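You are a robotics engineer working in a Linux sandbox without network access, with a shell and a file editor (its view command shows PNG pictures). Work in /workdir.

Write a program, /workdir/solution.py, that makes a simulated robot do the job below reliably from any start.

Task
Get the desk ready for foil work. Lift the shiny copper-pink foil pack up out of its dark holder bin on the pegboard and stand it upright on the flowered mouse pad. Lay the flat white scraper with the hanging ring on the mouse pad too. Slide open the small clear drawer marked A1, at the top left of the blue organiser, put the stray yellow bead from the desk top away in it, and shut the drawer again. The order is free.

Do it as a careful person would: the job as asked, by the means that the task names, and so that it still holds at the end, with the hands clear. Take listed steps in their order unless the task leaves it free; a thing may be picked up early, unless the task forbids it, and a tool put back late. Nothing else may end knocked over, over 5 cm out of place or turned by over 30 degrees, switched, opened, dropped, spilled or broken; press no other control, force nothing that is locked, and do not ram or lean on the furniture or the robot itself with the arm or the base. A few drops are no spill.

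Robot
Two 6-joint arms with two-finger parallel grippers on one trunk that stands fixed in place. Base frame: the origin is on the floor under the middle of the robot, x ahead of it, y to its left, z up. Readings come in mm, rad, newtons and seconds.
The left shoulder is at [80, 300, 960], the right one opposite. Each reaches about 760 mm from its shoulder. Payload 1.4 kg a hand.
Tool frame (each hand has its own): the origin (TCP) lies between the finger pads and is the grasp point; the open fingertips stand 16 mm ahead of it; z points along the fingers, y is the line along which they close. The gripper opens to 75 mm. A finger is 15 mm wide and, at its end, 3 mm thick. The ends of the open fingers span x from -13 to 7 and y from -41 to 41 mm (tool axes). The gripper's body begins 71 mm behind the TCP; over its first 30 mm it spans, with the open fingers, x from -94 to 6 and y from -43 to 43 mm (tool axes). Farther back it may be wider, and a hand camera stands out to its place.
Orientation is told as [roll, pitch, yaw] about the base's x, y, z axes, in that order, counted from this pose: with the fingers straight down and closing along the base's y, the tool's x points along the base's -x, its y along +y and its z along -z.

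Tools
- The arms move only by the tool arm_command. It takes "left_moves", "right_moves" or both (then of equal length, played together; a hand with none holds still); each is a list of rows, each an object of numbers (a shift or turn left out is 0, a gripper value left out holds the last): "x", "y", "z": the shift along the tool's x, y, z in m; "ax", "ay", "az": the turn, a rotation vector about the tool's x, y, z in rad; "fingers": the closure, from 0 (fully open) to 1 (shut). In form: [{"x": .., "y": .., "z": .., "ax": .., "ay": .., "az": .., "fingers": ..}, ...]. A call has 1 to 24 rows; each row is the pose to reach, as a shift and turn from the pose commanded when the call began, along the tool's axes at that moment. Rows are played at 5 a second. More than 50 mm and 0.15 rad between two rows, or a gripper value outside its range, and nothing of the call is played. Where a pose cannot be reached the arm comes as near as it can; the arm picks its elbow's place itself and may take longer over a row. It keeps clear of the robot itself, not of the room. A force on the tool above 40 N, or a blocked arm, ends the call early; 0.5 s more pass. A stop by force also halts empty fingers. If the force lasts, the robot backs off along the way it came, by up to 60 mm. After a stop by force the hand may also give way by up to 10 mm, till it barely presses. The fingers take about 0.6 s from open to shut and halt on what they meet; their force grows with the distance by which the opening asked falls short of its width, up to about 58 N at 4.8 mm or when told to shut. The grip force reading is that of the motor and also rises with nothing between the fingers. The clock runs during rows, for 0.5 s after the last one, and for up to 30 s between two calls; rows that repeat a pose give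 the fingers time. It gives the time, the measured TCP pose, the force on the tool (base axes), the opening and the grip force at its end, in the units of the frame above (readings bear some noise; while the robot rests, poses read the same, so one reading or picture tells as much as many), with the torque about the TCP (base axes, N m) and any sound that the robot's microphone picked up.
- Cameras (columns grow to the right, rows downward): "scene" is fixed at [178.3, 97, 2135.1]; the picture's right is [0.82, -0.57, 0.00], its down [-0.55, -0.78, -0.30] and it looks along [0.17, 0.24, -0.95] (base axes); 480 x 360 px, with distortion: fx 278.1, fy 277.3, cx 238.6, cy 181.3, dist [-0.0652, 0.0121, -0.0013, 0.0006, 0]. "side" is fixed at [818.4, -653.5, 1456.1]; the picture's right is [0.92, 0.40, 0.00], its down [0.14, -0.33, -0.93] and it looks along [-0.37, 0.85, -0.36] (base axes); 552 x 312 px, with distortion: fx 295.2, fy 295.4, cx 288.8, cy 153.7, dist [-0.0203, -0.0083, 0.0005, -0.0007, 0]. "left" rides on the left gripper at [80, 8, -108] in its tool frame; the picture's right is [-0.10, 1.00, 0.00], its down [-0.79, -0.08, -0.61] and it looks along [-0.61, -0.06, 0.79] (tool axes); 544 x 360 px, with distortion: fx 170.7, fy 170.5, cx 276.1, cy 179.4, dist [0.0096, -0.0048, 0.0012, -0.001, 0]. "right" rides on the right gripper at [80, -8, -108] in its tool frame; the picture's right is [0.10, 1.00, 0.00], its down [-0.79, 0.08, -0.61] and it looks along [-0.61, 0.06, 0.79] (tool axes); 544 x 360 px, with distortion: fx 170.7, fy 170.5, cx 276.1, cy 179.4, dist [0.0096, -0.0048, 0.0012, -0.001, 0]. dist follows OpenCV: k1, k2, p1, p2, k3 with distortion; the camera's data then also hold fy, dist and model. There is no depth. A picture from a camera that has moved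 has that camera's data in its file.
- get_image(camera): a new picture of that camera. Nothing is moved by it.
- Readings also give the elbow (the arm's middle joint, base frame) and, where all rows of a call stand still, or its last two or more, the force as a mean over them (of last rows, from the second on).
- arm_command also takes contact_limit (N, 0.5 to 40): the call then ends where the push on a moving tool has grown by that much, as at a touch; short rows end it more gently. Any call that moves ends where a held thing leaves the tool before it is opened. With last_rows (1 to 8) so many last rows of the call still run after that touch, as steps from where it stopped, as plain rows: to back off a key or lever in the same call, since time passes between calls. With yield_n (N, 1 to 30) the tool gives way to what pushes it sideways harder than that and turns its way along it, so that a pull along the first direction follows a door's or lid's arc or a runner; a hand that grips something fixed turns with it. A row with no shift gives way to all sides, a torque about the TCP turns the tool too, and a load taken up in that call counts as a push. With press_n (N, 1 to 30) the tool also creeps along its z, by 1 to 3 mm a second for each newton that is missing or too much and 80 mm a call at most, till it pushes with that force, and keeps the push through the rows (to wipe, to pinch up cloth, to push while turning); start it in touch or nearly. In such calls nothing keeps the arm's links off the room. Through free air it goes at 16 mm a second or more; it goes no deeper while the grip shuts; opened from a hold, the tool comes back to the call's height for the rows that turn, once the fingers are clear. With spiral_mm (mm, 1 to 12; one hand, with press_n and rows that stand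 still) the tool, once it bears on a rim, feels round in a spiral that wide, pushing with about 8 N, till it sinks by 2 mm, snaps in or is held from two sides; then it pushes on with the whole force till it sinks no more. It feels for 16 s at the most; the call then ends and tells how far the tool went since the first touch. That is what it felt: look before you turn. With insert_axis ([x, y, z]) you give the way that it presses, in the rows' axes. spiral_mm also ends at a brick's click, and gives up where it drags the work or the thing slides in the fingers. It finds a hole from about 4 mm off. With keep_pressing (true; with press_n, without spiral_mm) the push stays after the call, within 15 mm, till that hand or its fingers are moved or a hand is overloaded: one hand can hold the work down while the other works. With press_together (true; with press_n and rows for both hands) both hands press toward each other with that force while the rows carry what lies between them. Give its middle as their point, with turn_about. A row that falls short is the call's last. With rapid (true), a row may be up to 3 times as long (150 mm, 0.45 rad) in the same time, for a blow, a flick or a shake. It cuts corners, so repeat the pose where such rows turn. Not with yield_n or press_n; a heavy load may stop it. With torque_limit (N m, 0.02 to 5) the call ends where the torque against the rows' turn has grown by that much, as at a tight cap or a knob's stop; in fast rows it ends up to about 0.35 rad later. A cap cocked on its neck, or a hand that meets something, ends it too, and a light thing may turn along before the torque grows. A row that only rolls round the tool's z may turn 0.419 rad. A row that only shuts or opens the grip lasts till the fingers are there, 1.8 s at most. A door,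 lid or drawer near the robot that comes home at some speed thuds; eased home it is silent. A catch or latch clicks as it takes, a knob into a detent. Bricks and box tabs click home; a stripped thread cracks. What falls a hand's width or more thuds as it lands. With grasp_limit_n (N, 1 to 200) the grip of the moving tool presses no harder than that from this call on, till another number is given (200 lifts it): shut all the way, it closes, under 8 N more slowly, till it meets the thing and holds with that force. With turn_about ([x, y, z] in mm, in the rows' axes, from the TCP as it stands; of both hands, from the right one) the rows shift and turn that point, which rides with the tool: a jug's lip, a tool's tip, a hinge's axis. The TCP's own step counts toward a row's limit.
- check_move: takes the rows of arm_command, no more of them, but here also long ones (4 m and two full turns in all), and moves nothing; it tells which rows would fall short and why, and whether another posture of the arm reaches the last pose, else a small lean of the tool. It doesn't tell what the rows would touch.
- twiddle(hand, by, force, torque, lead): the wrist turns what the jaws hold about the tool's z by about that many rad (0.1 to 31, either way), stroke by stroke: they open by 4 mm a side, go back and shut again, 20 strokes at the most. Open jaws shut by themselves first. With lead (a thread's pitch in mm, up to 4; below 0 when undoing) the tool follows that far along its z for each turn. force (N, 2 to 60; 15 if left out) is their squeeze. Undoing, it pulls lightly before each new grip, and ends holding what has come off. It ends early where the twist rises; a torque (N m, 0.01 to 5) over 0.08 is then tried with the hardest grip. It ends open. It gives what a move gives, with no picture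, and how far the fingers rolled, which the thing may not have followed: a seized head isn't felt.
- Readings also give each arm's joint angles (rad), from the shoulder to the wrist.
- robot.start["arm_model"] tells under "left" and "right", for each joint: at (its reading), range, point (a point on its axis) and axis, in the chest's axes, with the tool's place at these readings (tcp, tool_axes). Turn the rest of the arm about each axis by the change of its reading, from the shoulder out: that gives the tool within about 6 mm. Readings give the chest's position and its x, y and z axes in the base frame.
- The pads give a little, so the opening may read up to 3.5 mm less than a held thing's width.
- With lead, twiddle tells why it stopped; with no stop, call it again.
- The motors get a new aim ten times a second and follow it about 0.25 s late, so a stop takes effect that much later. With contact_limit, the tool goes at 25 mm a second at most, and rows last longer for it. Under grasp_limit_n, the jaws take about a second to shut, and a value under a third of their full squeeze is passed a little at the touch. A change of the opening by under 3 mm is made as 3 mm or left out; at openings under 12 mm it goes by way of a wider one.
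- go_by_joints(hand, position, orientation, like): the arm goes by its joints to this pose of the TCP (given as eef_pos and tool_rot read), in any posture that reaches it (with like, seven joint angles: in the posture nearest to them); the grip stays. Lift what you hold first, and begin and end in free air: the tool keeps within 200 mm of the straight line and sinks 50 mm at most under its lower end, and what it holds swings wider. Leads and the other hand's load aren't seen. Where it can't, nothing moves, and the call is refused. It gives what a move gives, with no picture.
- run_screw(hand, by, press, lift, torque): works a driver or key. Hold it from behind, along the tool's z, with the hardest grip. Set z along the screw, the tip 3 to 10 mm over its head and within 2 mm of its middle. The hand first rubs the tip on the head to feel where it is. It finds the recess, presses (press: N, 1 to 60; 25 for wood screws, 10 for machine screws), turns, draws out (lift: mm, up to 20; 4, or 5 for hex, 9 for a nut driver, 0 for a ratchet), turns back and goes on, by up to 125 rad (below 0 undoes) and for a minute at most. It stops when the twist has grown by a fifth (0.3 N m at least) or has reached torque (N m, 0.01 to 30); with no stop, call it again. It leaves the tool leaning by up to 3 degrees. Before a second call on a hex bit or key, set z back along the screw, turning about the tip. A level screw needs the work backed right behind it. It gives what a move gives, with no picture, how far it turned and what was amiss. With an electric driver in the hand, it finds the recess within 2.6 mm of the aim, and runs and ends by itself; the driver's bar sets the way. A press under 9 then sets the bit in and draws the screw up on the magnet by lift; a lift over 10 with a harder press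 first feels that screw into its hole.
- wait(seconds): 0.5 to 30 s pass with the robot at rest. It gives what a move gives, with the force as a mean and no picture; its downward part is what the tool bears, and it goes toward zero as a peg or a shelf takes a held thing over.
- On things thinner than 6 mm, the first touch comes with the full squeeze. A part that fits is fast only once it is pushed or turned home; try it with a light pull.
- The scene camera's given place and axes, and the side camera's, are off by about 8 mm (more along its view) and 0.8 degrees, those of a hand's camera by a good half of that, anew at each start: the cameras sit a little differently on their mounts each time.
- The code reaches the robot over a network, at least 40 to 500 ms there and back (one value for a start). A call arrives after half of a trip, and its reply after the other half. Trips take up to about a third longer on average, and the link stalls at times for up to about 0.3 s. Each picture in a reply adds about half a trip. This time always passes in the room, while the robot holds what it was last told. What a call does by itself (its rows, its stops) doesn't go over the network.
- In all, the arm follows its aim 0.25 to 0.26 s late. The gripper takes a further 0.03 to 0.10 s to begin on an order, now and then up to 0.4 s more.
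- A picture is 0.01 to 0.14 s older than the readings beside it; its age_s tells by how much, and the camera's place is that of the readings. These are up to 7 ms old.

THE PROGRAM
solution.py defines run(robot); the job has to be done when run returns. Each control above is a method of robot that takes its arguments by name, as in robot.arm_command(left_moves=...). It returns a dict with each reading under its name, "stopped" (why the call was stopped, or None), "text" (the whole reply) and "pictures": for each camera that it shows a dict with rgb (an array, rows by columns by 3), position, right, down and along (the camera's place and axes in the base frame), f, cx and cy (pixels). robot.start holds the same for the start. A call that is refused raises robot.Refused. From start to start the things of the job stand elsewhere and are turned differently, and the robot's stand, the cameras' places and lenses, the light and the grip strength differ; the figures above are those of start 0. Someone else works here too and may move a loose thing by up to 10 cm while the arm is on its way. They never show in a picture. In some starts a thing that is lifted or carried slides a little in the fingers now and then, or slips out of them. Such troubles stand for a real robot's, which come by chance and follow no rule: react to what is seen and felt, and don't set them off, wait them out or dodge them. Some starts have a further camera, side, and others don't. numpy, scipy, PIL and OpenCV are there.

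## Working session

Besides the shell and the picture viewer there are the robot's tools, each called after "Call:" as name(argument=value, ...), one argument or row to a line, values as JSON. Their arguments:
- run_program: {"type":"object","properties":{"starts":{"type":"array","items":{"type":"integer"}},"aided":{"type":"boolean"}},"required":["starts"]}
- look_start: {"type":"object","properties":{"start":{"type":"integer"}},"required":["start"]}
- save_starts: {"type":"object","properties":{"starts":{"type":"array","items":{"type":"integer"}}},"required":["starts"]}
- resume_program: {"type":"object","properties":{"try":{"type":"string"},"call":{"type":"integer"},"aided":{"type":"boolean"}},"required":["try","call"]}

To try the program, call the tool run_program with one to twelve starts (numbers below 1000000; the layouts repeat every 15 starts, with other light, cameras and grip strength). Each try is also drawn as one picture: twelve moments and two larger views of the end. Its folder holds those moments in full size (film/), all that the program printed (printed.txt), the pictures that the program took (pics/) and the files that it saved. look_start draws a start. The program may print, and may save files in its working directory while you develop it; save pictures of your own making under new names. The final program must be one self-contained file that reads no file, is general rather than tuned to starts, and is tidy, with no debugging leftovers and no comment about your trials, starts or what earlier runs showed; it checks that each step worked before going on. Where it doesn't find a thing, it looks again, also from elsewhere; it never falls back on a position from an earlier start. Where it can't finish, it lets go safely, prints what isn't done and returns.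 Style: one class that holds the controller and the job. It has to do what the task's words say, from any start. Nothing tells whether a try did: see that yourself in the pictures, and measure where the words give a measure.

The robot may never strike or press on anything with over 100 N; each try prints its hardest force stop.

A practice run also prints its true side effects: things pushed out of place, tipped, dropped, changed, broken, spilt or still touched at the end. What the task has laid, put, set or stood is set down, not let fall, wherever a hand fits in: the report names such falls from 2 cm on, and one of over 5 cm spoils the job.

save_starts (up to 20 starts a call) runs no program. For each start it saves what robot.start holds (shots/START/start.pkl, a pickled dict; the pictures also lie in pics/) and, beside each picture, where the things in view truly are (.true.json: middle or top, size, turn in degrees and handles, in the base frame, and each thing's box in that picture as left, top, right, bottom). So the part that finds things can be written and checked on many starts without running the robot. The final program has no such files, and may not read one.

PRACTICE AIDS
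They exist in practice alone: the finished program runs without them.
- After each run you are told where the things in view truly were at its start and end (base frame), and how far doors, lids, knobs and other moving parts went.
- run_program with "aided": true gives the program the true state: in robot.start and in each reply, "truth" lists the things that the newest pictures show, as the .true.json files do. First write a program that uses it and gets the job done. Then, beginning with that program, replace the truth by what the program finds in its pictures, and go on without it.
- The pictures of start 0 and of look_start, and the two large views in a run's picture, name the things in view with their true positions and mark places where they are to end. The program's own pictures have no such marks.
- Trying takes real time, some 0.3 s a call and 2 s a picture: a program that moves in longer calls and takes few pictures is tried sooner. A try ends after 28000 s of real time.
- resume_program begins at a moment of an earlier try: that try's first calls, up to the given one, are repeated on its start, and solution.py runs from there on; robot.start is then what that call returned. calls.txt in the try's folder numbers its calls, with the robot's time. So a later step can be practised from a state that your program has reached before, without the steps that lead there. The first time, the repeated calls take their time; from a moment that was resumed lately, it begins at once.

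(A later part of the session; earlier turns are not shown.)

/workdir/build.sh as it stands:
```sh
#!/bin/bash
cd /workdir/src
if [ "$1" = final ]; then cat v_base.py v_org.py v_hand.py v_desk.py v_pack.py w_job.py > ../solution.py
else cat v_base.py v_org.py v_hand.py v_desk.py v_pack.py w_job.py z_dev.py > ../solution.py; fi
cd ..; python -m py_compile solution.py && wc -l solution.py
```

View /workdir/v/a.png

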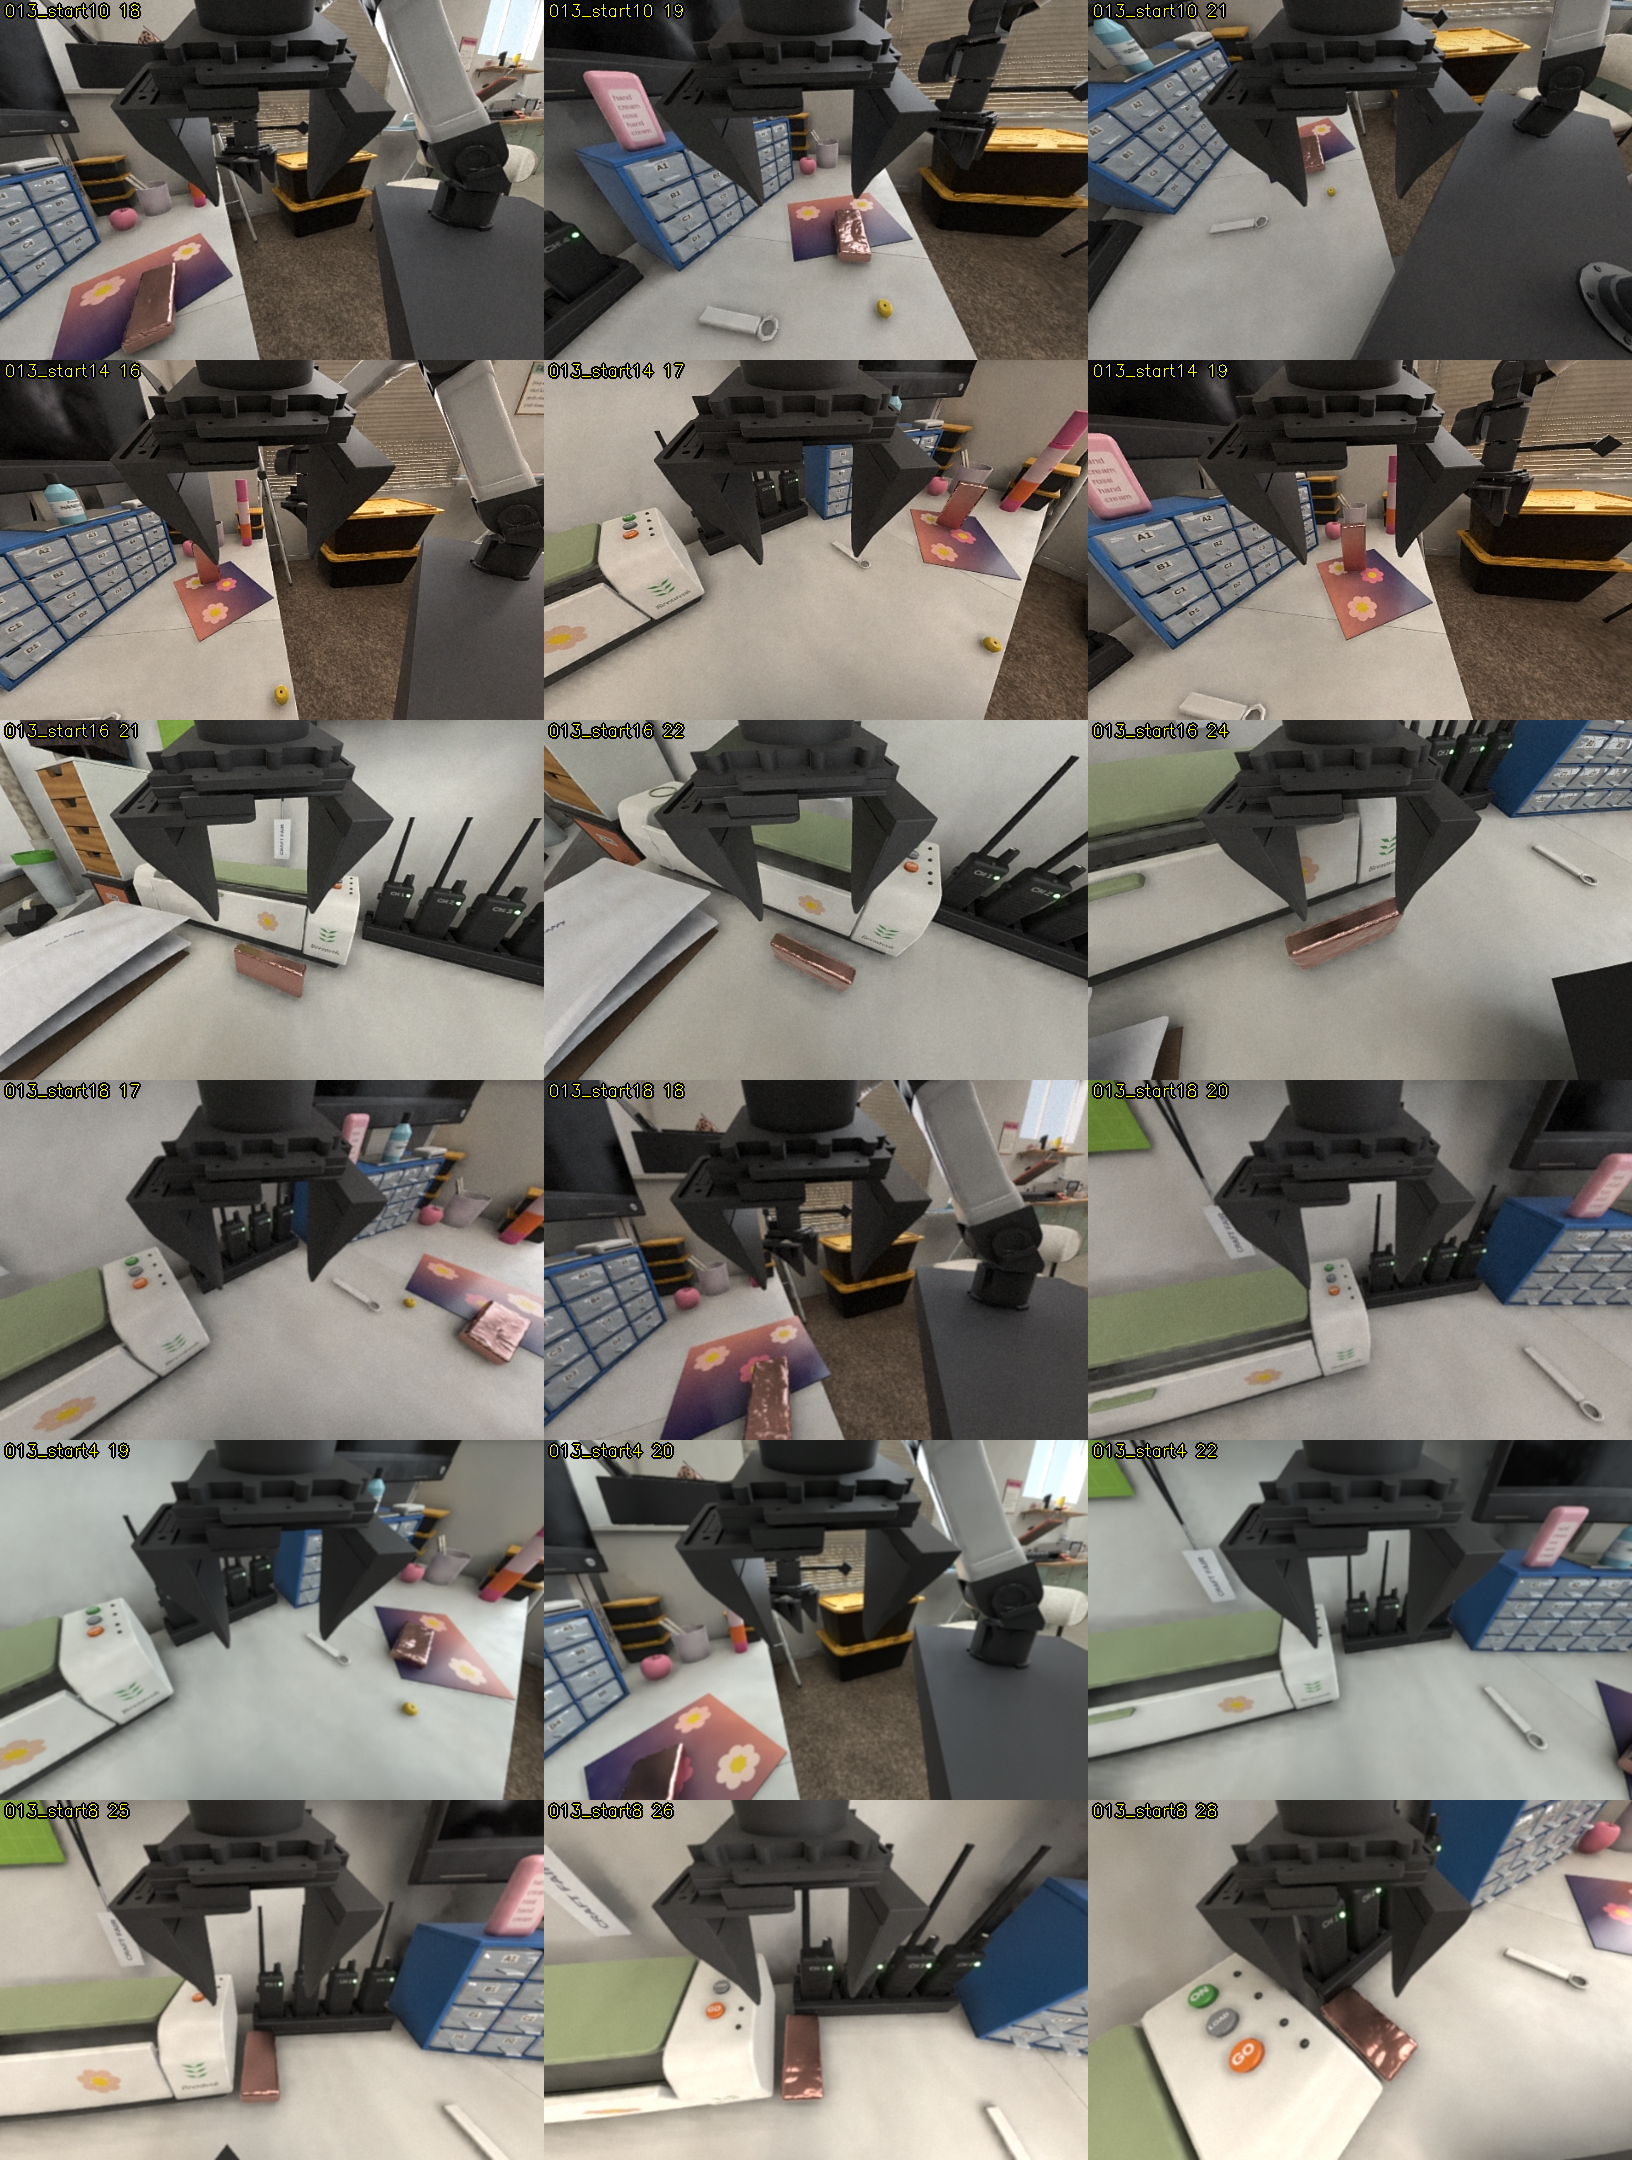

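```bash
cd /workdir; ./build.sh
```

```text
1441 solution.py
```

Call:
run_program(
  starts=[100,101,102,103,104,105,106,107,108,109,110,111],
  aided=true,
)

```text
start 100: the program ran to its end; ended at 255 s after 219 calls; force stops 0; side effects: none; picture: runs/014_start100/film.png
truly, at the start (base frame, mm): foil flake pack middle [426.0, 623.0, 1244.0], turned -45.0 degrees; mouse pad middle [543.0, -76.0, 736.0], turned -114.0 degrees; scraper middle [468.0, 185.0, 739.0], turned -45.0 degrees; bead organiser drawer middle [696.0, 248.0, 907.0], slid to 0.0 (shut 0.0, open 101.0); chunky bead middle [361.0, 12.0, 743.0], turned 127.0 degrees; bead organiser top row first drawer top [697.0, 248.0, 897.0], turned -61.0 degrees; two-way radio volume knob middle [550.0, 464.0, 883.0], turned to 0.0 degrees (shut 0.0, open 120.0); two-way radio volume knob middle [598.0, 408.0, 883.0], turned to 0.0 degrees (shut 0.0, open 120.0); two-way radio middle [590.0, 418.0, 872.0], turned -49.0 degrees; two-way radio middle [541.0, 473.0, 872.0], turned -49.0 degrees; two-way radio talk button middle [523.0, 495.0, 837.0], slid to -0.0 (shut 0.0, open 3.0); two-way radio volume knob middle [501.0, 520.0, 883.0], turned to 0.0 degrees (shut 0.0, open 120.0); two-way radio volume knob middle [648.0, 351.0, 883.0], turned to 0.0 degrees (shut 0.0, open 120.0); two-way radio middle [639.0, 361.0, 872.0], turned -49.0 degrees; two-way radio middle [492.0, 530.0, 872.0], turned -49.0 degrees; radio charger middle [566.0, 445.0, 757.0], turned -49.0 degrees
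truly, at the end (base frame, mm): foil flake pack middle [554.0, -115.0, 803.0], turned -130.0 degrees; mouse pad middle [543.0, -76.0, 736.0], turned -114.0 degrees; scraper middle [581.0, -17.0, 742.0], turned -114.0 degrees; bead organiser drawer middle [696.0, 248.0, 907.0], slid to 0.0 (shut 0.0, open 101.0); chunky bead middle [685.0, 243.0, 907.0], turned -156.0 degrees; bead organiser top row first drawer top [697.0, 248.0, 897.0], turned -61.0 degrees; hand gel bottle middle [728.0, 97.0, 1003.0], turned -45.0 degrees; hand cream tube middle [660.0, 225.0, 1000.0], turned -61.0 degrees; spray glue can middle [721.0, -361.0, 870.0], turned -45.0 degrees; bead tube middle [750.0, 111.0, 857.0], turned 29.0 degrees; bead tube middle [713.0, 178.0, 857.0], turned 30.0 degrees; bead organiser drawer middle [770.0, 114.0, 907.0], slid to 0.0 (shut 0.0, open 101.0); bead organiser drawer middle [733.0, 181.0, 907.0], slid to 0.0 (shut 0.0, open 101.0); card reader middle [812.0, -43.0, 961.0], turned -61.0 degrees; bead organiser drawer middle [770.0, 114.0, 858.0], slid to 0.0 (shut 0.0, open 101.0); bead tube middle [751.0, 111.0, 808.0], turned 27.0 degrees
truly, parts that move: bead organiser drawer slides from 0 (shut) to 101 (open) mm: 0 at the start, 0 to 87.1 on the way, 0 at the end; two-way radio volume knob turns from 0 (shut) to 120 (open) degrees: 0 at the start, 0 to 0 on the way, 0 at the end; two-way radio volume knob turns from 0 (shut) to 120 (open) degrees: 0 at the start, 0 to 0 on the way, 0 at the end; two-way radio talk button slides from 0 (shut) to 3 (open) mm: -0 at the start, -0 to -0 on the way, -0 at the end; two-way radio volume knob turns from 0 (shut) to 120 (open) degrees: 0 at the start, 0 to 0 on the way, 0 at the end; two-way radio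 volume knob turns from 0 (shut) to 120 (open) degrees: 0 at the start, 0 to 0 on the way, 0 at the end; vinyl plotter go button slides from 0 (shut) to 3 (open) mm: -0 at the start, -0 to -0 on the way, -0 at the end; vinyl plotter load button slides from 0 (shut) to 3 (open) mm: -0 at the start, -0 to -0 on the way, -0 at the end

start 101: the program ran to its end; ended at 321 s after 236 calls; force stops 0; side effects: none; picture: runs/014_start101/film.png
truly, at the start (base frame, mm): foil flake pack middle [356.0, 623.0, 1244.0], turned -45.0 degrees; mouse pad middle [494.0, -151.0, 736.0], turned 65.0 degrees; scraper middle [397.0, 185.0, 739.0], turned -45.0 degrees; bead organiser drawer middle [625.0, 248.0, 907.0], slid to 0.0 (shut 0.0, open 101.0); chunky bead middle [301.0, -45.0, 743.0], turned -176.0 degrees; two-way radio talk button middle [501.0, 439.0, 837.0], slid to -0.0 (shut 0.0, open 3.0); two-way radio middle [519.0, 418.0, 872.0], turned -49.0 degrees; two-way radio volume knob middle [479.0, 464.0, 883.0], turned to 0.0 degrees (shut 0.0, open 120.0); two-way radio middle [568.0, 361.0, 872.0], turned -49.0 degrees; two-way radio middle [471.0, 473.0, 872.0], turned -49.0 degrees; two-way radio talk button middle [452.0, 495.0, 837.0], slid to -0.0 (shut 0.0, open 3.0); radio charger middle [495.0, 445.0, 757.0], turned -49.0 degrees; two-way radio volume knob middle [430.0, 520.0, 883.0], turned to 0.0 degrees (shut 0.0, open 120.0); bead organiser drawer middle [625.0, 248.0, 858.0], slid to 0.0 (shut 0.0, open 101.0); hand cream tube middle [589.0, 225.0, 1000.0], turned -61.0 degrees; two-way radio middle [421.0, 530.0, 872.0], turned -49.0 degrees
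truly, at the end (base frame, mm): foil flake pack middle [465.0, -166.0, 803.0], turned -133.0 degrees; mouse pad middle [494.0, -151.0, 736.0], turned 65.0 degrees; scraper middle [530.0, -89.0, 742.0], turned -115.0 degrees; bead organiser drawer middle [625.0, 248.0, 907.0], slid to 0.0 (shut 0.0, open 101.0); spray glue can middle [651.0, -361.0, 870.0], turned -45.0 degrees; hand gel bottle middle [657.0, 97.0, 1003.0], turned -45.0 degrees; card reader middle [741.0, -43.0, 961.0], turned -61.0 degrees; sealed snap tub middle [697.0, -435.0, 834.0], turned -48.0 degrees; bead tube middle [717.0, 44.0, 857.0], turned 28.0 degrees; bead organiser drawer middle [736.0, 47.0, 907.0], slid to 0.0 (shut 0.0, open 101.0); bead organiser drawer middle [699.0, 114.0, 907.0], slid to 0.0 (shut 0.0, open 101.0); sealed snap tub middle [697.0, -435.0, 768.0], turned -43.0 degrees; bead organiser drawer middle [736.0, 47.0, 858.0], slid to 0.0 (shut 0.0, open 101.0); bead tube middle [717.0, 44.0, 808.0], turned 29.0 degrees; bead organiser drawer middle [699.0, 114.0, 858.0], slid to 0.0 (shut 0.0, open 101.0); bead tube middle [680.0, 111.0, 808.0], turned 27.0 degrees
truly, parts that move: bead organiser drawer slides from 0 (shut) to 101 (open) mm: 0 at the start, 0 to 86.6 on the way, 0 at the end; two-way radio talk button slides from 0 (shut) to 3 (open) mm: -0 at the start, -0 to -0 on the way, -0 at the end; two-way radio volume knob turns from 0 (shut) to 120 (open) degrees: 0 at the start, 0 to 0 on the way, 0 at the end; two-way radio volume knob turns from 0 (shut) to 120 (open) degrees: 0 at the start, 0 to 0 on the way, 0 at the end; two-way radio volume knob turns from 0 (shut) to 120 (open) degrees: 0 at the start, 0 to 0 on the way, 0 at the end; two-way radio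 volume knob turns from 0 (shut) to 120 (open) degrees: 0 at the start, 0 to 0 on the way, 0 at the end; two-way radio volume knob turns from 0 (shut) to 120 (open) degrees: 0 at the start, 0 to 0 on the way, 0 at the end; vinyl plotter go button slides from 0 (shut) to 3 (open) mm: -0 at the start, -0 to -0 on the way, -0 at the end

start 102: the program ran to its end; ended at 274 s after 230 calls; force stops 0; side effects: none; picture: runs/014_start102/film.png
truly, at the start (base frame, mm): foil flake pack middle [462.0, 658.0, 1244.0], turned -45.0 degrees; mouse pad middle [523.0, 26.0, 736.0], turned -123.0 degrees; scraper middle [503.0, 220.0, 739.0], turned -45.0 degrees; bead organiser drawer middle [731.0, 283.0, 907.0], slid to 0.0 (shut 0.0, open 101.0); chunky bead middle [371.0, 91.0, 743.0], turned -154.0 degrees; bead organiser top row first drawer top [732.0, 284.0, 897.0], turned -61.0 degrees; two-way radio volume knob middle [585.0, 499.0, 883.0], turned to 0.0 degrees (shut 0.0, open 120.0); two-way radio middle [625.0, 453.0, 872.0], turned -49.0 degrees; two-way radio middle [577.0, 509.0, 872.0], turned -49.0 degrees; two-way radio talk button middle [558.0, 530.0, 837.0], slid to -0.0 (shut 0.0, open 3.0); two-way radio volume knob middle [536.0, 556.0, 883.0], turned to 0.0 degrees (shut 0.0, open 120.0); two-way radio middle [675.0, 396.0, 872.0], turned -49.0 degrees; radio charger middle [601.0, 481.0, 757.0], turned -49.0 degrees; two-way radio middle [528.0, 565.0, 872.0], turned -49.0 degrees; two-way radio talk button middle [509.0, 586.0, 837.0], slid to -0.0 (shut 0.0, open 3.0); hand cream tube middle [695.0, 260.0, 1000.0], turned -61.0 degrees
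truly, at the end (base frame, mm): foil flake pack middle [558.0, 37.0, 803.0], turned -109.0 degrees; mouse pad middle [523.0, 26.0, 736.0], turned -123.0 degrees; scraper middle [487.0, -36.0, 742.0], turned -124.0 degrees; bead organiser drawer middle [731.0, 283.0, 907.0], slid to 0.0 (shut 0.0, open 101.0); chunky bead middle [721.0, 276.0, 907.0], turned -93.0 degrees; bead organiser top row first drawer top [732.0, 284.0, 897.0], turned -61.0 degrees; hand cream tube middle [695.0, 260.0, 1000.0], turned -61.0 degrees; hand gel bottle middle [764.0, 132.0, 1003.0], turned -45.0 degrees; bead tube middle [712.0, 280.0, 857.0], turned 30.0 degrees; bead organiser drawer middle [768.0, 216.0, 907.0], slid to 0.0 (shut 0.0, open 101.0); spray glue can middle [757.0, -325.0, 870.0], turned -45.0 degrees; bead organiser drawer middle [768.0, 216.0, 858.0], slid to 0.0 (shut 0.0, open 101.0); bead organiser drawer middle [731.0, 283.0, 858.0], slid to 0.0 (shut 0.0, open 101.0); bead tube middle [712.0, 280.0, 808.0], turned 30.0 degrees; bead organiser drawer middle [805.0, 149.0, 907.0], slid to 0.0 (shut 0.0, open 101.0); bead organiser drawer middle [805.0, 149.0, 858.0], slid to 0.0 (shut 0.0, open 101.0)
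truly, parts that move: bead organiser drawer slides from 0 (shut) to 101 (open) mm: 0 at the start, 0 to 88.5 on the way, 0 at the end; two-way radio volume knob turns from 0 (shut) to 120 (open) degrees: 0 at the start, 0 to 0 on the way, 0 at the end; two-way radio talk button slides from 0 (shut) to 3 (open) mm: -0 at the start, -0 to -0 on the way, -0 at the end; two-way radio volume knob turns from 0 (shut) to 120 (open) degrees: 0 at the start, 0 to 0 on the way, 0 at the end; vinyl plotter go button slides from 0 (shut) to 3 (open) mm: -0 at the start, -0 to -0 on the way, -0 at the end; two-way radio volume knob turns from 0 (shut) to 120 (open) degrees: 0 at the start, 0 to 0 on the way, 0 at the end; vinyl plotter load button slides from 0 (shut) to 3 (open) mm: -0 at the start, -0 to -0 on the way, -0 at the end; two-way radio volume knob turns from 0 (shut) to 120 (open) degrees: 0 at the start, 0 to 0 on the way, 0 at the end

start 103: the program ran to its end; ended at 291 s after 234 calls; force stops 0; side effects: none; picture: runs/014_start103/film.png
truly, at the start (base frame, mm): foil flake pack middle [414.0, 617.0, 1244.0], turned 129.0 degrees; mouse pad middle [551.0, -73.0, 736.0], turned 105.0 degrees; scraper middle [468.0, 185.0, 739.0], turned -45.0 degrees; bead organiser drawer middle [696.0, 248.0, 907.0], slid to 0.0 (shut 0.0, open 101.0); chunky bead middle [343.0, -4.0, 743.0], turned 21.0 degrees; bead organiser top row first drawer top [697.0, 248.0, 897.0], turned -61.0 degrees; two-way radio volume knob middle [550.0, 464.0, 883.0], turned to 0.0 degrees (shut 0.0, open 120.0); two-way radio volume knob middle [598.0, 408.0, 883.0], turned to 0.0 degrees (shut 0.0, open 120.0); two-way radio middle [590.0, 418.0,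 872.0], turned -49.0 degrees; two-way radio middle [541.0, 473.0, 872.0], turned -49.0 degrees; two-way radio talk button middle [523.0, 495.0, 837.0], slid to -0.0 (shut 0.0, open 3.0); two-way radio volume knob middle [501.0, 520.0, 883.0], turned to 0.0 degrees (shut 0.0, open 120.0); two-way radio volume knob middle [648.0, 351.0, 883.0], turned to 0.0 degrees (shut 0.0, open 120.0); two-way radio middle [639.0, 361.0, 872.0], turned -49.0 degrees; vinyl plotter go button middle [346.0, 552.0, 882.0], slid to -0.0 (shut 0.0, open 3.0); two-way radio middle [492.0, 530.0, 872.0], turned -49.0 degrees
truly, at the end (base frame, mm): foil flake pack middle [567.0, -21.0, 803.0], turned 96.0 degrees; mouse pad middle [551.0, -73.0, 736.0], turned 105.0 degrees; scraper middle [505.0, -89.0, 742.0], turned -164.0 degrees; bead organiser drawer middle [696.0, 248.0, 907.0], slid to 0.0 (shut 0.0, open 101.0); chunky bead middle [690.0, 244.0, 907.0], turned 104.0 degrees; bead organiser top row first drawer top [697.0, 248.0, 897.0], turned -61.0 degrees; hand gel bottle middle [728.0, 97.0, 1003.0], turned -45.0 degrees; hand cream tube middle [660.0, 225.0, 1000.0], turned -61.0 degrees; bead tube middle [714.0, 177.0, 907.0], turned 28.0 degrees; bead tube middle [750.0, 111.0, 857.0], turned 29.0 degrees; bead tube middle [713.0, 178.0, 857.0], turned 30.0 degrees; bead organiser drawer middle [770.0, 114.0, 907.0], slid to 0.0 (shut 0.0, open 101.0); bead organiser drawer middle [733.0, 181.0, 907.0], slid to 0.0 (shut 0.0, open 101.0); spray glue can middle [721.0, -361.0, 870.0], turned -45.0 degrees; card reader middle [812.0, -43.0, 961.0], turned -61.0 degrees; bead organiser drawer middle [770.0, 114.0, 858.0], slid to 0.0 (shut 0.0, open 101.0)
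truly, parts that move: bead organiser drawer slides from 0 (shut) to 101 (open) mm: 0 at the start, 0 to 88 on the way, 0 at the end; two-way radio volume knob turns from 0 (shut) to 120 (open) degrees: 0 at the start, 0 to 0 on the way, 0 at the end; two-way radio volume knob turns from 0 (shut) to 120 (open) degrees: 0 at the start, 0 to 0 on the way, 0 at the end; two-way radio talk button slides from 0 (shut) to 3 (open) mm: -0 at the start, -0 to -0 on the way, -0 at the end; two-way radio volume knob turns from 0 (shut) to 120 (open) degrees: 0 at the start, 0 to 0 on the way, 0 at the end; two-way radio volume knob turns from 0 (shut) to 120 (open) degrees: 0 at the start, 0 to 0 on the way, 0 at the end; vinyl plotter go button slides from 0 (shut) to 3 (open) mm: -0 at the start, -0 to -0 on the way, -0 at the end; vinyl plotter load button slides from 0 (shut) to 3 (open) mm: -0 at the start, -0 to -0 on the way, -0 at the end

start 104: the program ran to its end; ended at 183 s after 161 calls; force stops 0; side effects: none; picture: runs/014_start104/film.png
truly, at the start (base frame, mm): foil flake pack middle [426.0, 694.0, 1244.0], turned -45.0 degrees; mouse pad middle [559.0, -34.0, 736.0], turned -12.0 degrees; scraper middle [468.0, 256.0, 739.0], turned -45.0 degrees; bead organiser drawer middle [696.0, 318.0, 907.0], slid to 0.0 (shut 0.0, open 101.0); chunky bead middle [280.0, 52.0, 743.0], turned 150.0 degrees; two-way radio volume knob middle [598.0, 478.0, 883.0], turned to 0.0 degrees (shut 0.0, open 120.0); two-way radio talk button middle [572.0, 509.0, 837.0], slid to -0.0 (shut 0.0, open 3.0); two-way radio middle [590.0, 488.0, 872.0], turned -49.0 degrees; two-way radio volume knob middle [550.0, 534.0, 883.0], turned to 0.0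 degrees (shut 0.0, open 120.0); hand cream tube middle [660.0, 295.0, 1000.0], turned -61.0 degrees; two-way radio middle [639.0, 432.0, 872.0], turned -49.0 degrees; two-way radio middle [541.0, 544.0, 872.0], turned -49.0 degrees; two-way radio talk button middle [523.0, 565.0, 837.0], slid to -0.0 (shut 0.0, open 3.0); bead organiser drawer middle [696.0, 318.0, 858.0], slid to 0.0 (shut 0.0, open 101.0); radio charger middle [566.0, 516.0, 757.0], turned -49.0 degrees; bead organiser drawer middle [696.0, 318.0, 809.0], slid to 0.0 (shut 0.0, open 101.0)
truly, at the end (base frame, mm): foil flake pack middle [426.0, 694.0, 1244.0], turned -45.0 degrees; mouse pad middle [559.0, -34.0, 736.0], turned -12.0 degrees; scraper middle [468.0, 256.0, 739.0], turned -45.0 degrees; bead organiser drawer middle [621.0, 277.0, 907.0], slid to 85.7 (shut 0.0, open 101.0); chunky bead middle [280.0, 52.0, 743.0], turned 150.0 degrees; bead organiser top row first drawer top [622.0, 278.0, 897.0], turned -61.0 degrees; spray glue can middle [721.0, -290.0, 870.0], turned -45.0 degrees; sealed snap tub middle [767.0, -364.0, 834.0], turned -48.0 degrees; sealed snap tub middle [767.0, -364.0, 768.0], turned -43.0 degrees
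truly, parts that move: bead organiser drawer slides from 0 (shut) to 101 (open) mm: 0 at the start, 0 to 85.7 on the way, 85.7 at the end; two-way radio volume knob turns from 0 (shut) to 120 (open) degrees: 0 at the start, 0 to 0 on the way, 0 at the end; two-way radio talk button slides from 0 (shut) to 3 (open) mm: -0 at the start, -0 to -0 on the way, -0 at the end; two-way radio volume knob turns from 0 (shut) to 120 (open) degrees: 0 at the start, 0 to 0 on the way, 0 at the end; two-way radio volume knob turns from 0 (shut) to 120 (open) degrees: 0 at the start, 0 to 0 on the way, 0 at the end; vinyl plotter go button slides from 0 (shut) to 3 (open) mm: -0 at the start, -0 to -0 on the way, -0 at the end; two-way radio volume knob turns from 0 (shut) to 120 (open) degrees: 0 at the start, 0 to 0 on the way, 0 at the end; two-way radio volume knob turns from 0 (shut) to 120 (open) degrees: 0 at the start, 0 to 0 on the way, 0 at the end
put_bead_in_drawer: the fingers missed the bead
put_bead_in_drawer: the fingers missed the bead
put_bead_in_drawer: the fingers missed the bead
put_bead_in_drawer: the fingers missed the bead
not done: put_bead_in_drawer

start 105: the program ran to its end; ended at 286 s after 219 calls; force stops 0; side effects: none; picture: runs/014_start105/film.png
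truly, at the start (base frame, mm): foil flake pack middle [391.0, 658.0, 1244.0], turned -45.0 degrees; mouse pad middle [480.0, -21.0, 736.0], turned -152.0 degrees; scraper middle [432.0, 220.0, 739.0], turned -45.0 degrees; bead organiser drawer middle [660.0, 283.0, 907.0], slid to 0.0 (shut 0.0, open 101.0); chunky bead middle [354.0, 99.0, 743.0], turned -147.0 degrees; bead organiser top row first drawer top [661.0, 284.0, 897.0], turned -61.0 degrees; two-way radio middle [555.0, 453.0, 872.0], turned -49.0 degrees; two-way radio volume knob middle [515.0, 499.0, 883.0], turned to 0.0 degrees (shut 0.0, open 120.0); two-way radio middle [604.0, 396.0, 872.0], turned -49.0 degrees; two-way radio middle [506.0, 509.0, 872.0], turned -49.0 degrees; two-way radio talk button middle [488.0, 530.0, 837.0], slid to -0.0 (shut 0.0, open 3.0); hand cream tube middle [624.0, 260.0, 1000.0], turned -61.0 degrees; radio charger middle [530.0, 481.0, 757.0], turned -49.0 degrees; two-way radio volume knob middle [465.0, 556.0, 883.0], turned to 0.0 degrees (shut 0.0, open 120.0); bead organiser drawer middle [660.0, 283.0, 858.0], slid to 0.0 (shut 0.0, open 101.0); bead organiser drawer middle [660.0, 283.0, 809.0], slid to 0.0 (shut 0.0, open 101.0)
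truly, at the end (base frame, mm): foil flake pack middle [517.0, -31.0, 803.0], turned -127.0 degrees; mouse pad middle [480.0, -21.0, 736.0], turned -152.0 degrees; scraper middle [421.0, -62.0, 742.0], turned -150.0 degrees; bead organiser drawer middle [660.0, 283.0, 907.0], slid to 0.0 (shut 0.0, open 101.0); bead organiser top row first drawer top [661.0, 284.0, 897.0], turned -61.0 degrees; spray glue can middle [686.0, -325.0, 870.0], turned -45.0 degrees; hand gel bottle middle [693.0, 132.0, 1003.0], turned -45.0 degrees; hand cream tube middle [624.0, 260.0, 1000.0], turned -61.0 degrees; bead tube middle [678.0, 213.0, 857.0], turned 30.0 degrees; bead organiser drawer middle [697.0, 216.0, 907.0], slid to 0.0 (shut 0.0, open 101.0); bead organiser drawer middle [734.0, 149.0, 907.0], slid to 0.0 (shut 0.0, open 101.0); sealed snap tub middle [732.0, -400.0, 834.0], turned -48.0 degrees; bead organiser drawer middle [697.0, 216.0, 858.0], slid to 0.0 (shut 0.0, open 101.0); bead tube middle [678.0, 213.0, 808.0], turned 28.0 degrees; bead organiser drawer middle [734.0, 149.0, 858.0], slid to 0.0 (shut 0.0, open 101.0); bead organiser drawer middle [660.0, 283.0, 858.0], slid to 0.0 (shut 0.0, open 101.0)
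truly, parts that move: bead organiser drawer slides from 0 (shut) to 101 (open) mm: 0 at the start, 0 to 86.1 on the way, 0 at the end; two-way radio volume knob turns from 0 (shut) to 120 (open) degrees: 0 at the start, 0 to 0 on the way, 0 at the end; two-way radio talk button slides from 0 (shut) to 3 (open) mm: -0 at the start, -0 to -0 on the way, -0 at the end; two-way radio volume knob turns from 0 (shut) to 120 (open) degrees: 0 at the start, 0 to 0 on the way, 0 at the end; two-way radio volume knob turns from 0 (shut) to 120 (open) degrees: 0 at the start, 0 to 0 on the way, 0 at the end; two-way radio volume knob turns from 0 (shut) to 120 (open) degrees: 0 at the start, 0 to 0 on the way, 0 at the end; two-way radio volume knob turns from 0 (shut) to 120 (open) degrees: 0 at the start, 0 to 0 on the way, 0 at the end

start 106: the program ran to its end; ended at 274 s after 223 calls; force stops 0; side effects: none; picture: runs/014_start106/film.png
truly, at the start (base frame, mm): foil flake pack middle [391.0, 729.0, 1244.0], turned -45.0 degrees; mouse pad middle [500.0, -30.0, 736.0], turned -107.0 degrees; scraper middle [432.0, 291.0, 739.0], turned -45.0 degrees; bead organiser drawer middle [660.0, 354.0, 907.0], slid to 0.0 (shut 0.0, open 101.0); chunky bead middle [303.0, 199.0, 743.0], turned 138.0 degrees; hand cream tube middle [624.0, 331.0, 1000.0], turned -61.0 degrees; two-way radio volume knob middle [612.0, 457.0, 883.0], turned to 0.0 degrees (shut 0.0, open 120.0); two-way radio volume knob middle [563.0, 514.0, 883.0], turned to 0.0 degrees (shut 0.0, open 120.0); bead organiser drawer middle [660.0, 354.0, 858.0], slid to 0.0 (shut 0.0, open 101.0); two-way radio middle [604.0, 467.0, 872.0], turned -49.0 degrees; two-way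 radio middle [555.0, 524.0, 872.0], turned -49.0 degrees; bead organiser drawer middle [660.0, 354.0, 809.0], slid to 0.0 (shut 0.0, open 101.0); two-way radio talk button middle [536.0, 545.0, 837.0], slid to -0.0 (shut 0.0, open 3.0); two-way radio volume knob middle [515.0, 570.0, 883.0], turned to 0.0 degrees (shut 0.0, open 120.0); spray glue can middle [686.0, -255.0, 870.0], turned -45.0 degrees; bead organiser drawer middle [660.0, 354.0, 760.0], slid to 0.0 (shut 0.0, open 101.0)
truly, at the end (base frame, mm): foil flake pack middle [496.0, -56.0, 803.0], turned -130.0 degrees; mouse pad middle [500.0, -30.0, 736.0], turned -107.0 degrees; scraper middle [524.0, 35.0, 742.0], turned -107.0 degrees; bead organiser drawer middle [660.0, 354.0, 907.0], slid to 0.0 (shut 0.0, open 101.0); spray glue can middle [686.0, -255.0, 870.0], turned -45.0 degrees; hand gel bottle middle [693.0, 203.0, 1003.0], turned -45.0 degrees; sealed snap tub middle [732.0, -329.0, 834.0], turned -48.0 degrees; sealed snap tub middle [732.0, -329.0, 768.0], turned -43.0 degrees; card reader middle [776.0, 63.0, 961.0], turned -61.0 degrees; bead tube middle [715.0, 217.0, 857.0], turned 29.0 degrees; bead organiser drawer middle [734.0, 220.0, 907.0], slid to 0.0 (shut 0.0, open 101.0); hand cream tube middle [624.0, 331.0, 1000.0], turned -61.0 degrees; bead organiser drawer middle [771.0, 153.0, 907.0], slid to 0.0 (shut 0.0, open 101.0); bead tube middle [715.0, 217.0, 808.0], turned 27.0 degrees; bead organiser drawer middle [734.0, 220.0, 858.0], slid to 0.0 (shut 0.0, open 101.0); bead organiser drawer middle [771.0, 153.0, 858.0], slid to 0.0 (shut 0.0, open 101.0)
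truly, parts that move: bead organiser drawer slides from 0 (shut) to 101 (open) mm: 0 at the start, 0 to 88.1 on the way, 0 at the end; two-way radio volume knob turns from 0 (shut) to 120 (open) degrees: 0 at the start, 0 to 0 on the way, 0 at the end; two-way radio volume knob turns from 0 (shut) to 120 (open) degrees: 0 at the start, 0 to 0 on the way, 0 at the end; two-way radio talk button slides from 0 (shut) to 3 (open) mm: -0 at the start, -0 to -0 on the way, -0 at the end; two-way radio volume knob turns from 0 (shut) to 120 (open) degrees: 0 at the start, 0 to 0 on the way, 0 at the end; two-way radio volume knob turns from 0 (shut) to 120 (open) degrees: 0 at the start, 0 to 0 on the way, 0 at the end; vinyl plotter go button slides from 0 (shut) to 3 (open) mm: -0 at the start, -0 to -0 on the way, -0 at the end; vinyl plotter load button slides from 0 (shut) to 3 (open) mm: -0 at the start, -0 to -0 on the way, -0 at the end

start 107: the program ran to its end; ended at 272 s after 224 calls; force stops 0; side effects: none; picture: runs/014_start107/film.png
truly, at the start (base frame, mm): foil flake pack middle [391.0, 658.0, 1244.0], turned -45.0 degrees; mouse pad middle [516.0, -58.0, 736.0], turned 112.0 degrees; scraper middle [432.0, 220.0, 739.0], turned -45.0 degrees; bead organiser drawer middle [660.0, 283.0, 907.0], slid to 0.0 (shut 0.0, open 101.0); chunky bead middle [328.0, 78.0, 743.0], turned 62.0 degrees; two-way radio volume knob middle [563.0, 443.0, 883.0], turned to 0.0 degrees (shut 0.0, open 120.0); two-way radio talk button middle [536.0, 474.0, 837.0], slid to -0.0 (shut 0.0, open 3.0); two-way radio middle [555.0, 453.0, 872.0], turned -49.0 degrees; two-way radio volume knob middle [612.0, 386.0, 883.0], turned to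 0.0 degrees (shut 0.0, open 120.0); two-way radio volume knob middle [515.0, 499.0, 883.0], turned to 0.0 degrees (shut 0.0, open 120.0); two-way radio middle [604.0, 396.0, 872.0], turned -49.0 degrees; two-way radio middle [506.0, 509.0, 872.0], turned -49.0 degrees; two-way radio talk button middle [488.0, 530.0, 837.0], slid to -0.0 (shut 0.0, open 3.0); hand cream tube middle [624.0, 260.0, 1000.0], turned -61.0 degrees; radio charger middle [530.0, 481.0, 757.0], turned -49.0 degrees; bead organiser drawer middle [660.0, 283.0, 858.0], slid to 0.0 (shut 0.0, open 101.0)
truly, at the end (base frame, mm): foil flake pack middle [522.0, -3.0, 803.0], turned -84.0 degrees; mouse pad middle [516.0, -58.0, 736.0], turned 112.0 degrees; scraper middle [475.0, -75.0, 742.0], turned -158.0 degrees; bead organiser drawer middle [660.0, 283.0, 907.0], slid to 0.0 (shut 0.0, open 101.0); chunky bead middle [653.0, 282.0, 907.0], turned 130.0 degrees; hand gel bottle middle [693.0, 132.0, 1003.0], turned -45.0 degrees; spray glue can middle [686.0, -325.0, 870.0], turned -45.0 degrees; hand cream tube middle [624.0, 260.0, 1000.0], turned -61.0 degrees; bead tube middle [715.0, 146.0, 857.0], turned 29.0 degrees; bead organiser drawer middle [734.0, 149.0, 907.0], slid to 0.0 (shut 0.0, open 101.0); card reader middle [776.0, -8.0, 961.0], turned -61.0 degrees; bead tube middle [678.0, 213.0, 857.0], turned 30.0 degrees; bead organiser drawer middle [697.0, 216.0, 907.0], slid to 0.0 (shut 0.0, open 101.0); bead organiser drawer middle [771.0, 83.0, 907.0], slid to 0.0 (shut 0.0, open 101.0); bead organiser drawer middle [734.0, 149.0, 858.0], slid to 0.0 (shut 0.0, open 101.0); bead tube middle [715.0, 146.0, 808.0], turned 27.0 degrees
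truly, parts that move: bead organiser drawer slides from 0 (shut) to 101 (open) mm: 0 at the start, 0 to 87.4 on the way, 0 at the end; two-way radio volume knob turns from 0 (shut) to 120 (open) degrees: 0 at the start, 0 to 0 on the way, 0 at the end; two-way radio talk button slides from 0 (shut) to 3 (open) mm: -0 at the start, -0 to -0 on the way, -0 at the end; two-way radio volume knob turns from 0 (shut) to 120 (open) degrees: 0 at the start, 0 to 0 on the way, 0 at the end; two-way radio volume knob turns from 0 (shut) to 120 (open) degrees: 0 at the start, 0 to 0 on the way, 0 at the end; two-way radio volume knob turns from 0 (shut) to 120 (open) degrees: 0 at the start, 0 to 0 on the way, 0 at the end; vinyl plotter go button slides from 0 (shut) to 3 (open) mm: -0 at the start, -0 to -0 on the way, -0 at the end; two-way radio volume knob turns from 0 (shut) to 120 (open) degrees: 0 at the start, 0 to 0 on the way, 0 at the end

start 108: the program ran to its end; ended at 300 s after 219 calls; force stops 0; side effects: none; picture: runs/014_start108/film.png
truly, at the start (base frame, mm): foil flake pack middle [391.0, 588.0, 1244.0], turned -45.0 degrees; mouse pad middle [447.0, -127.0, 736.0], turned -131.0 degrees; scraper middle [432.0, 150.0, 739.0], turned -45.0 degrees; bead organiser drawer middle [660.0, 212.0, 907.0], slid to 0.0 (shut 0.0, open 101.0); chunky bead middle [412.0, 45.0, 743.0], turned -148.0 degrees; bead organiser top row first drawer top [661.0, 213.0, 897.0], turned -61.0 degrees; two-way radio volume knob middle [515.0, 428.0, 883.0], turned to 0.0 degrees (shut 0.0, open 120.0); two-way radio middle [506.0, 438.0, 872.0], turned -49.0 degrees; two-way radio talk button middle [488.0, 459.0, 837.0], slid to -0.0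 (shut 0.0, open 3.0); two-way radio middle [555.0, 382.0, 872.0], turned -49.0 degrees; two-way radio volume knob middle [465.0, 485.0, 883.0], turned to 0.0 degrees (shut 0.0, open 120.0); two-way radio middle [457.0, 495.0, 872.0], turned -49.0 degrees; two-way radio volume knob middle [612.0, 316.0, 883.0], turned to 0.0 degrees (shut 0.0, open 120.0); radio charger middle [530.0, 410.0, 757.0], turned -49.0 degrees; two-way radio middle [604.0, 326.0, 872.0], turned -49.0 degrees; two-way radio talk button middle [438.0, 516.0, 837.0], slid to -0.0 (shut 0.0, open 3.0)
truly, at the end (base frame, mm): foil flake pack middle [416.0, -133.0, 803.0], turned -141.0 degrees; mouse pad middle [447.0, -127.0, 736.0], turned -131.0 degrees; scraper middle [494.0, -77.0, 742.0], turned -131.0 degrees; bead organiser drawer middle [660.0, 212.0, 907.0], slid to 0.2 (shut 0.0, open 101.0); chunky bead middle [647.0, 206.0, 907.0], turned -83.0 degrees; bead organiser top row first drawer top [661.0, 213.0, 897.0], turned -61.0 degrees; spray glue can middle [686.0, -396.0, 870.0], turned -45.0 degrees; hand gel bottle middle [693.0, 61.0, 1003.0], turned -45.0 degrees; hand cream tube middle [624.0, 189.0, 1000.0], turned -61.0 degrees; sealed snap tub middle [732.0, -470.0, 834.0], turned -48.0 degrees; bead organiser drawer middle [697.0, 146.0, 907.0], slid to 0.0 (shut 0.0, open 101.0); bead organiser drawer middle [734.0, 79.0, 907.0], slid to 0.0 (shut 0.0, open 101.0); bead tube middle [678.0, 142.0, 808.0], turned 28.0 degrees; bead organiser drawer middle [697.0, 146.0, 858.0], slid to 0.0 (shut 0.0, open 101.0); sealed snap tub middle [732.0, -470.0, 768.0], turned -43.0 degrees; bead tube middle [715.0, 75.0, 808.0], turned 27.0 degrees
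truly, parts that move: bead organiser drawer slides from 0 (shut) to 101 (open) mm: 0 at the start, 0 to 85.8 on the way, 0 at the end; two-way radio volume knob turns from 0 (shut) to 120 (open) degrees: 0 at the start, 0 to 0 on the way, 0 at the end; two-way radio talk button slides from 0 (shut) to 3 (open) mm: -0 at the start, -0 to -0 on the way, -0 at the end; two-way radio volume knob turns from 0 (shut) to 120 (open) degrees: 0 at the start, 0 to 0 on the way, 0 at the end; two-way radio volume knob turns from 0 (shut) to 120 (open) degrees: 0 at the start, 0 to 0 on the way, 0 at the end; two-way radio volume knob turns from 0 (shut) to 120 (open) degrees: 0 at the start, 0 to 0 on the way, 0 at the end; vinyl plotter go button slides from 0 (shut) to 3 (open) mm: -0 at the start, -0 to -0 on the way, -0 at the end; vinyl plotter load button slides from 0 (shut) to 3 (open) mm: -0 at the start, -0 to -0 on the way, -0 at the end

start 109: the program ran to its end; ended at 259 s after 227 calls; force stops 0; side effects: none; picture: runs/014_start109/film.png
truly, at the start (base frame, mm): foil flake pack middle [379.0, 652.0, 1244.0], turned 132.0 degrees; mouse pad middle [478.0, -27.0, 736.0], turned 172.0 degrees; scraper middle [432.0, 220.0, 739.0], turned -45.0 degrees; bead organiser drawer middle [660.0, 283.0, 907.0], slid to 0.0 (shut 0.0, open 101.0); chunky bead middle [305.0, 103.0, 743.0], turned -138.0 degrees; bead organiser top row first drawer top [661.0, 284.0, 897.0], turned -61.0 degrees; two-way radio volume knob middle [515.0, 499.0, 883.0], turned to 0.0 degrees (shut 0.0, open 120.0); two-way radio middle [555.0, 453.0, 872.0], turned -49.0 degrees; two-way radio middle [604.0, 396.0, 872.0], turned -49.0 degrees; two-way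 radio middle [506.0, 509.0, 872.0], turned -49.0 degrees; two-way radio talk button middle [488.0, 530.0, 837.0], slid to -0.0 (shut 0.0, open 3.0); hand cream tube middle [624.0, 260.0, 1000.0], turned -61.0 degrees; two-way radio volume knob middle [465.0, 556.0, 883.0], turned to 0.0 degrees (shut 0.0, open 120.0); radio charger middle [530.0, 481.0, 757.0], turned -49.0 degrees; bead organiser drawer middle [660.0, 283.0, 858.0], slid to 0.0 (shut 0.0, open 101.0); bead organiser drawer middle [660.0, 283.0, 809.0], slid to 0.0 (shut 0.0, open 101.0)
truly, at the end (base frame, mm): foil flake pack middle [420.0, -69.0, 803.0], turned 4.0 degrees; mouse pad middle [478.0, -27.0, 736.0], turned 172.0 degrees; scraper middle [484.0, 14.0, 742.0], turned -98.0 degrees; bead organiser drawer middle [660.0, 283.0, 907.0], slid to 0.0 (shut 0.0, open 101.0); bead organiser top row first drawer top [662.0, 284.0, 897.0], turned -61.0 degrees; spray glue can middle [686.0, -325.0, 870.0], turned -45.0 degrees; hand gel bottle middle [693.0, 132.0, 1003.0], turned -45.0 degrees; hand cream tube middle [624.0, 260.0, 1000.0], turned -61.0 degrees; bead tube middle [678.0, 213.0, 857.0], turned 30.0 degrees; sealed snap tub middle [732.0, -400.0, 834.0], turned -48.0 degrees; bead organiser drawer middle [697.0, 216.0, 907.0], slid to 0.0 (shut 0.0, open 101.0); bead organiser drawer middle [734.0, 149.0, 907.0], slid to 0.0 (shut 0.0, open 101.0); bead organiser drawer middle [697.0, 216.0, 858.0], slid to 0.0 (shut 0.0, open 101.0); sealed snap tub middle [732.0, -400.0, 768.0], turned -43.0 degrees; bead tube middle [678.0, 213.0, 808.0], turned 28.0 degrees; bead organiser drawer middle [734.0, 149.0, 858.0], slid to 0.0 (shut 0.0, open 101.0)
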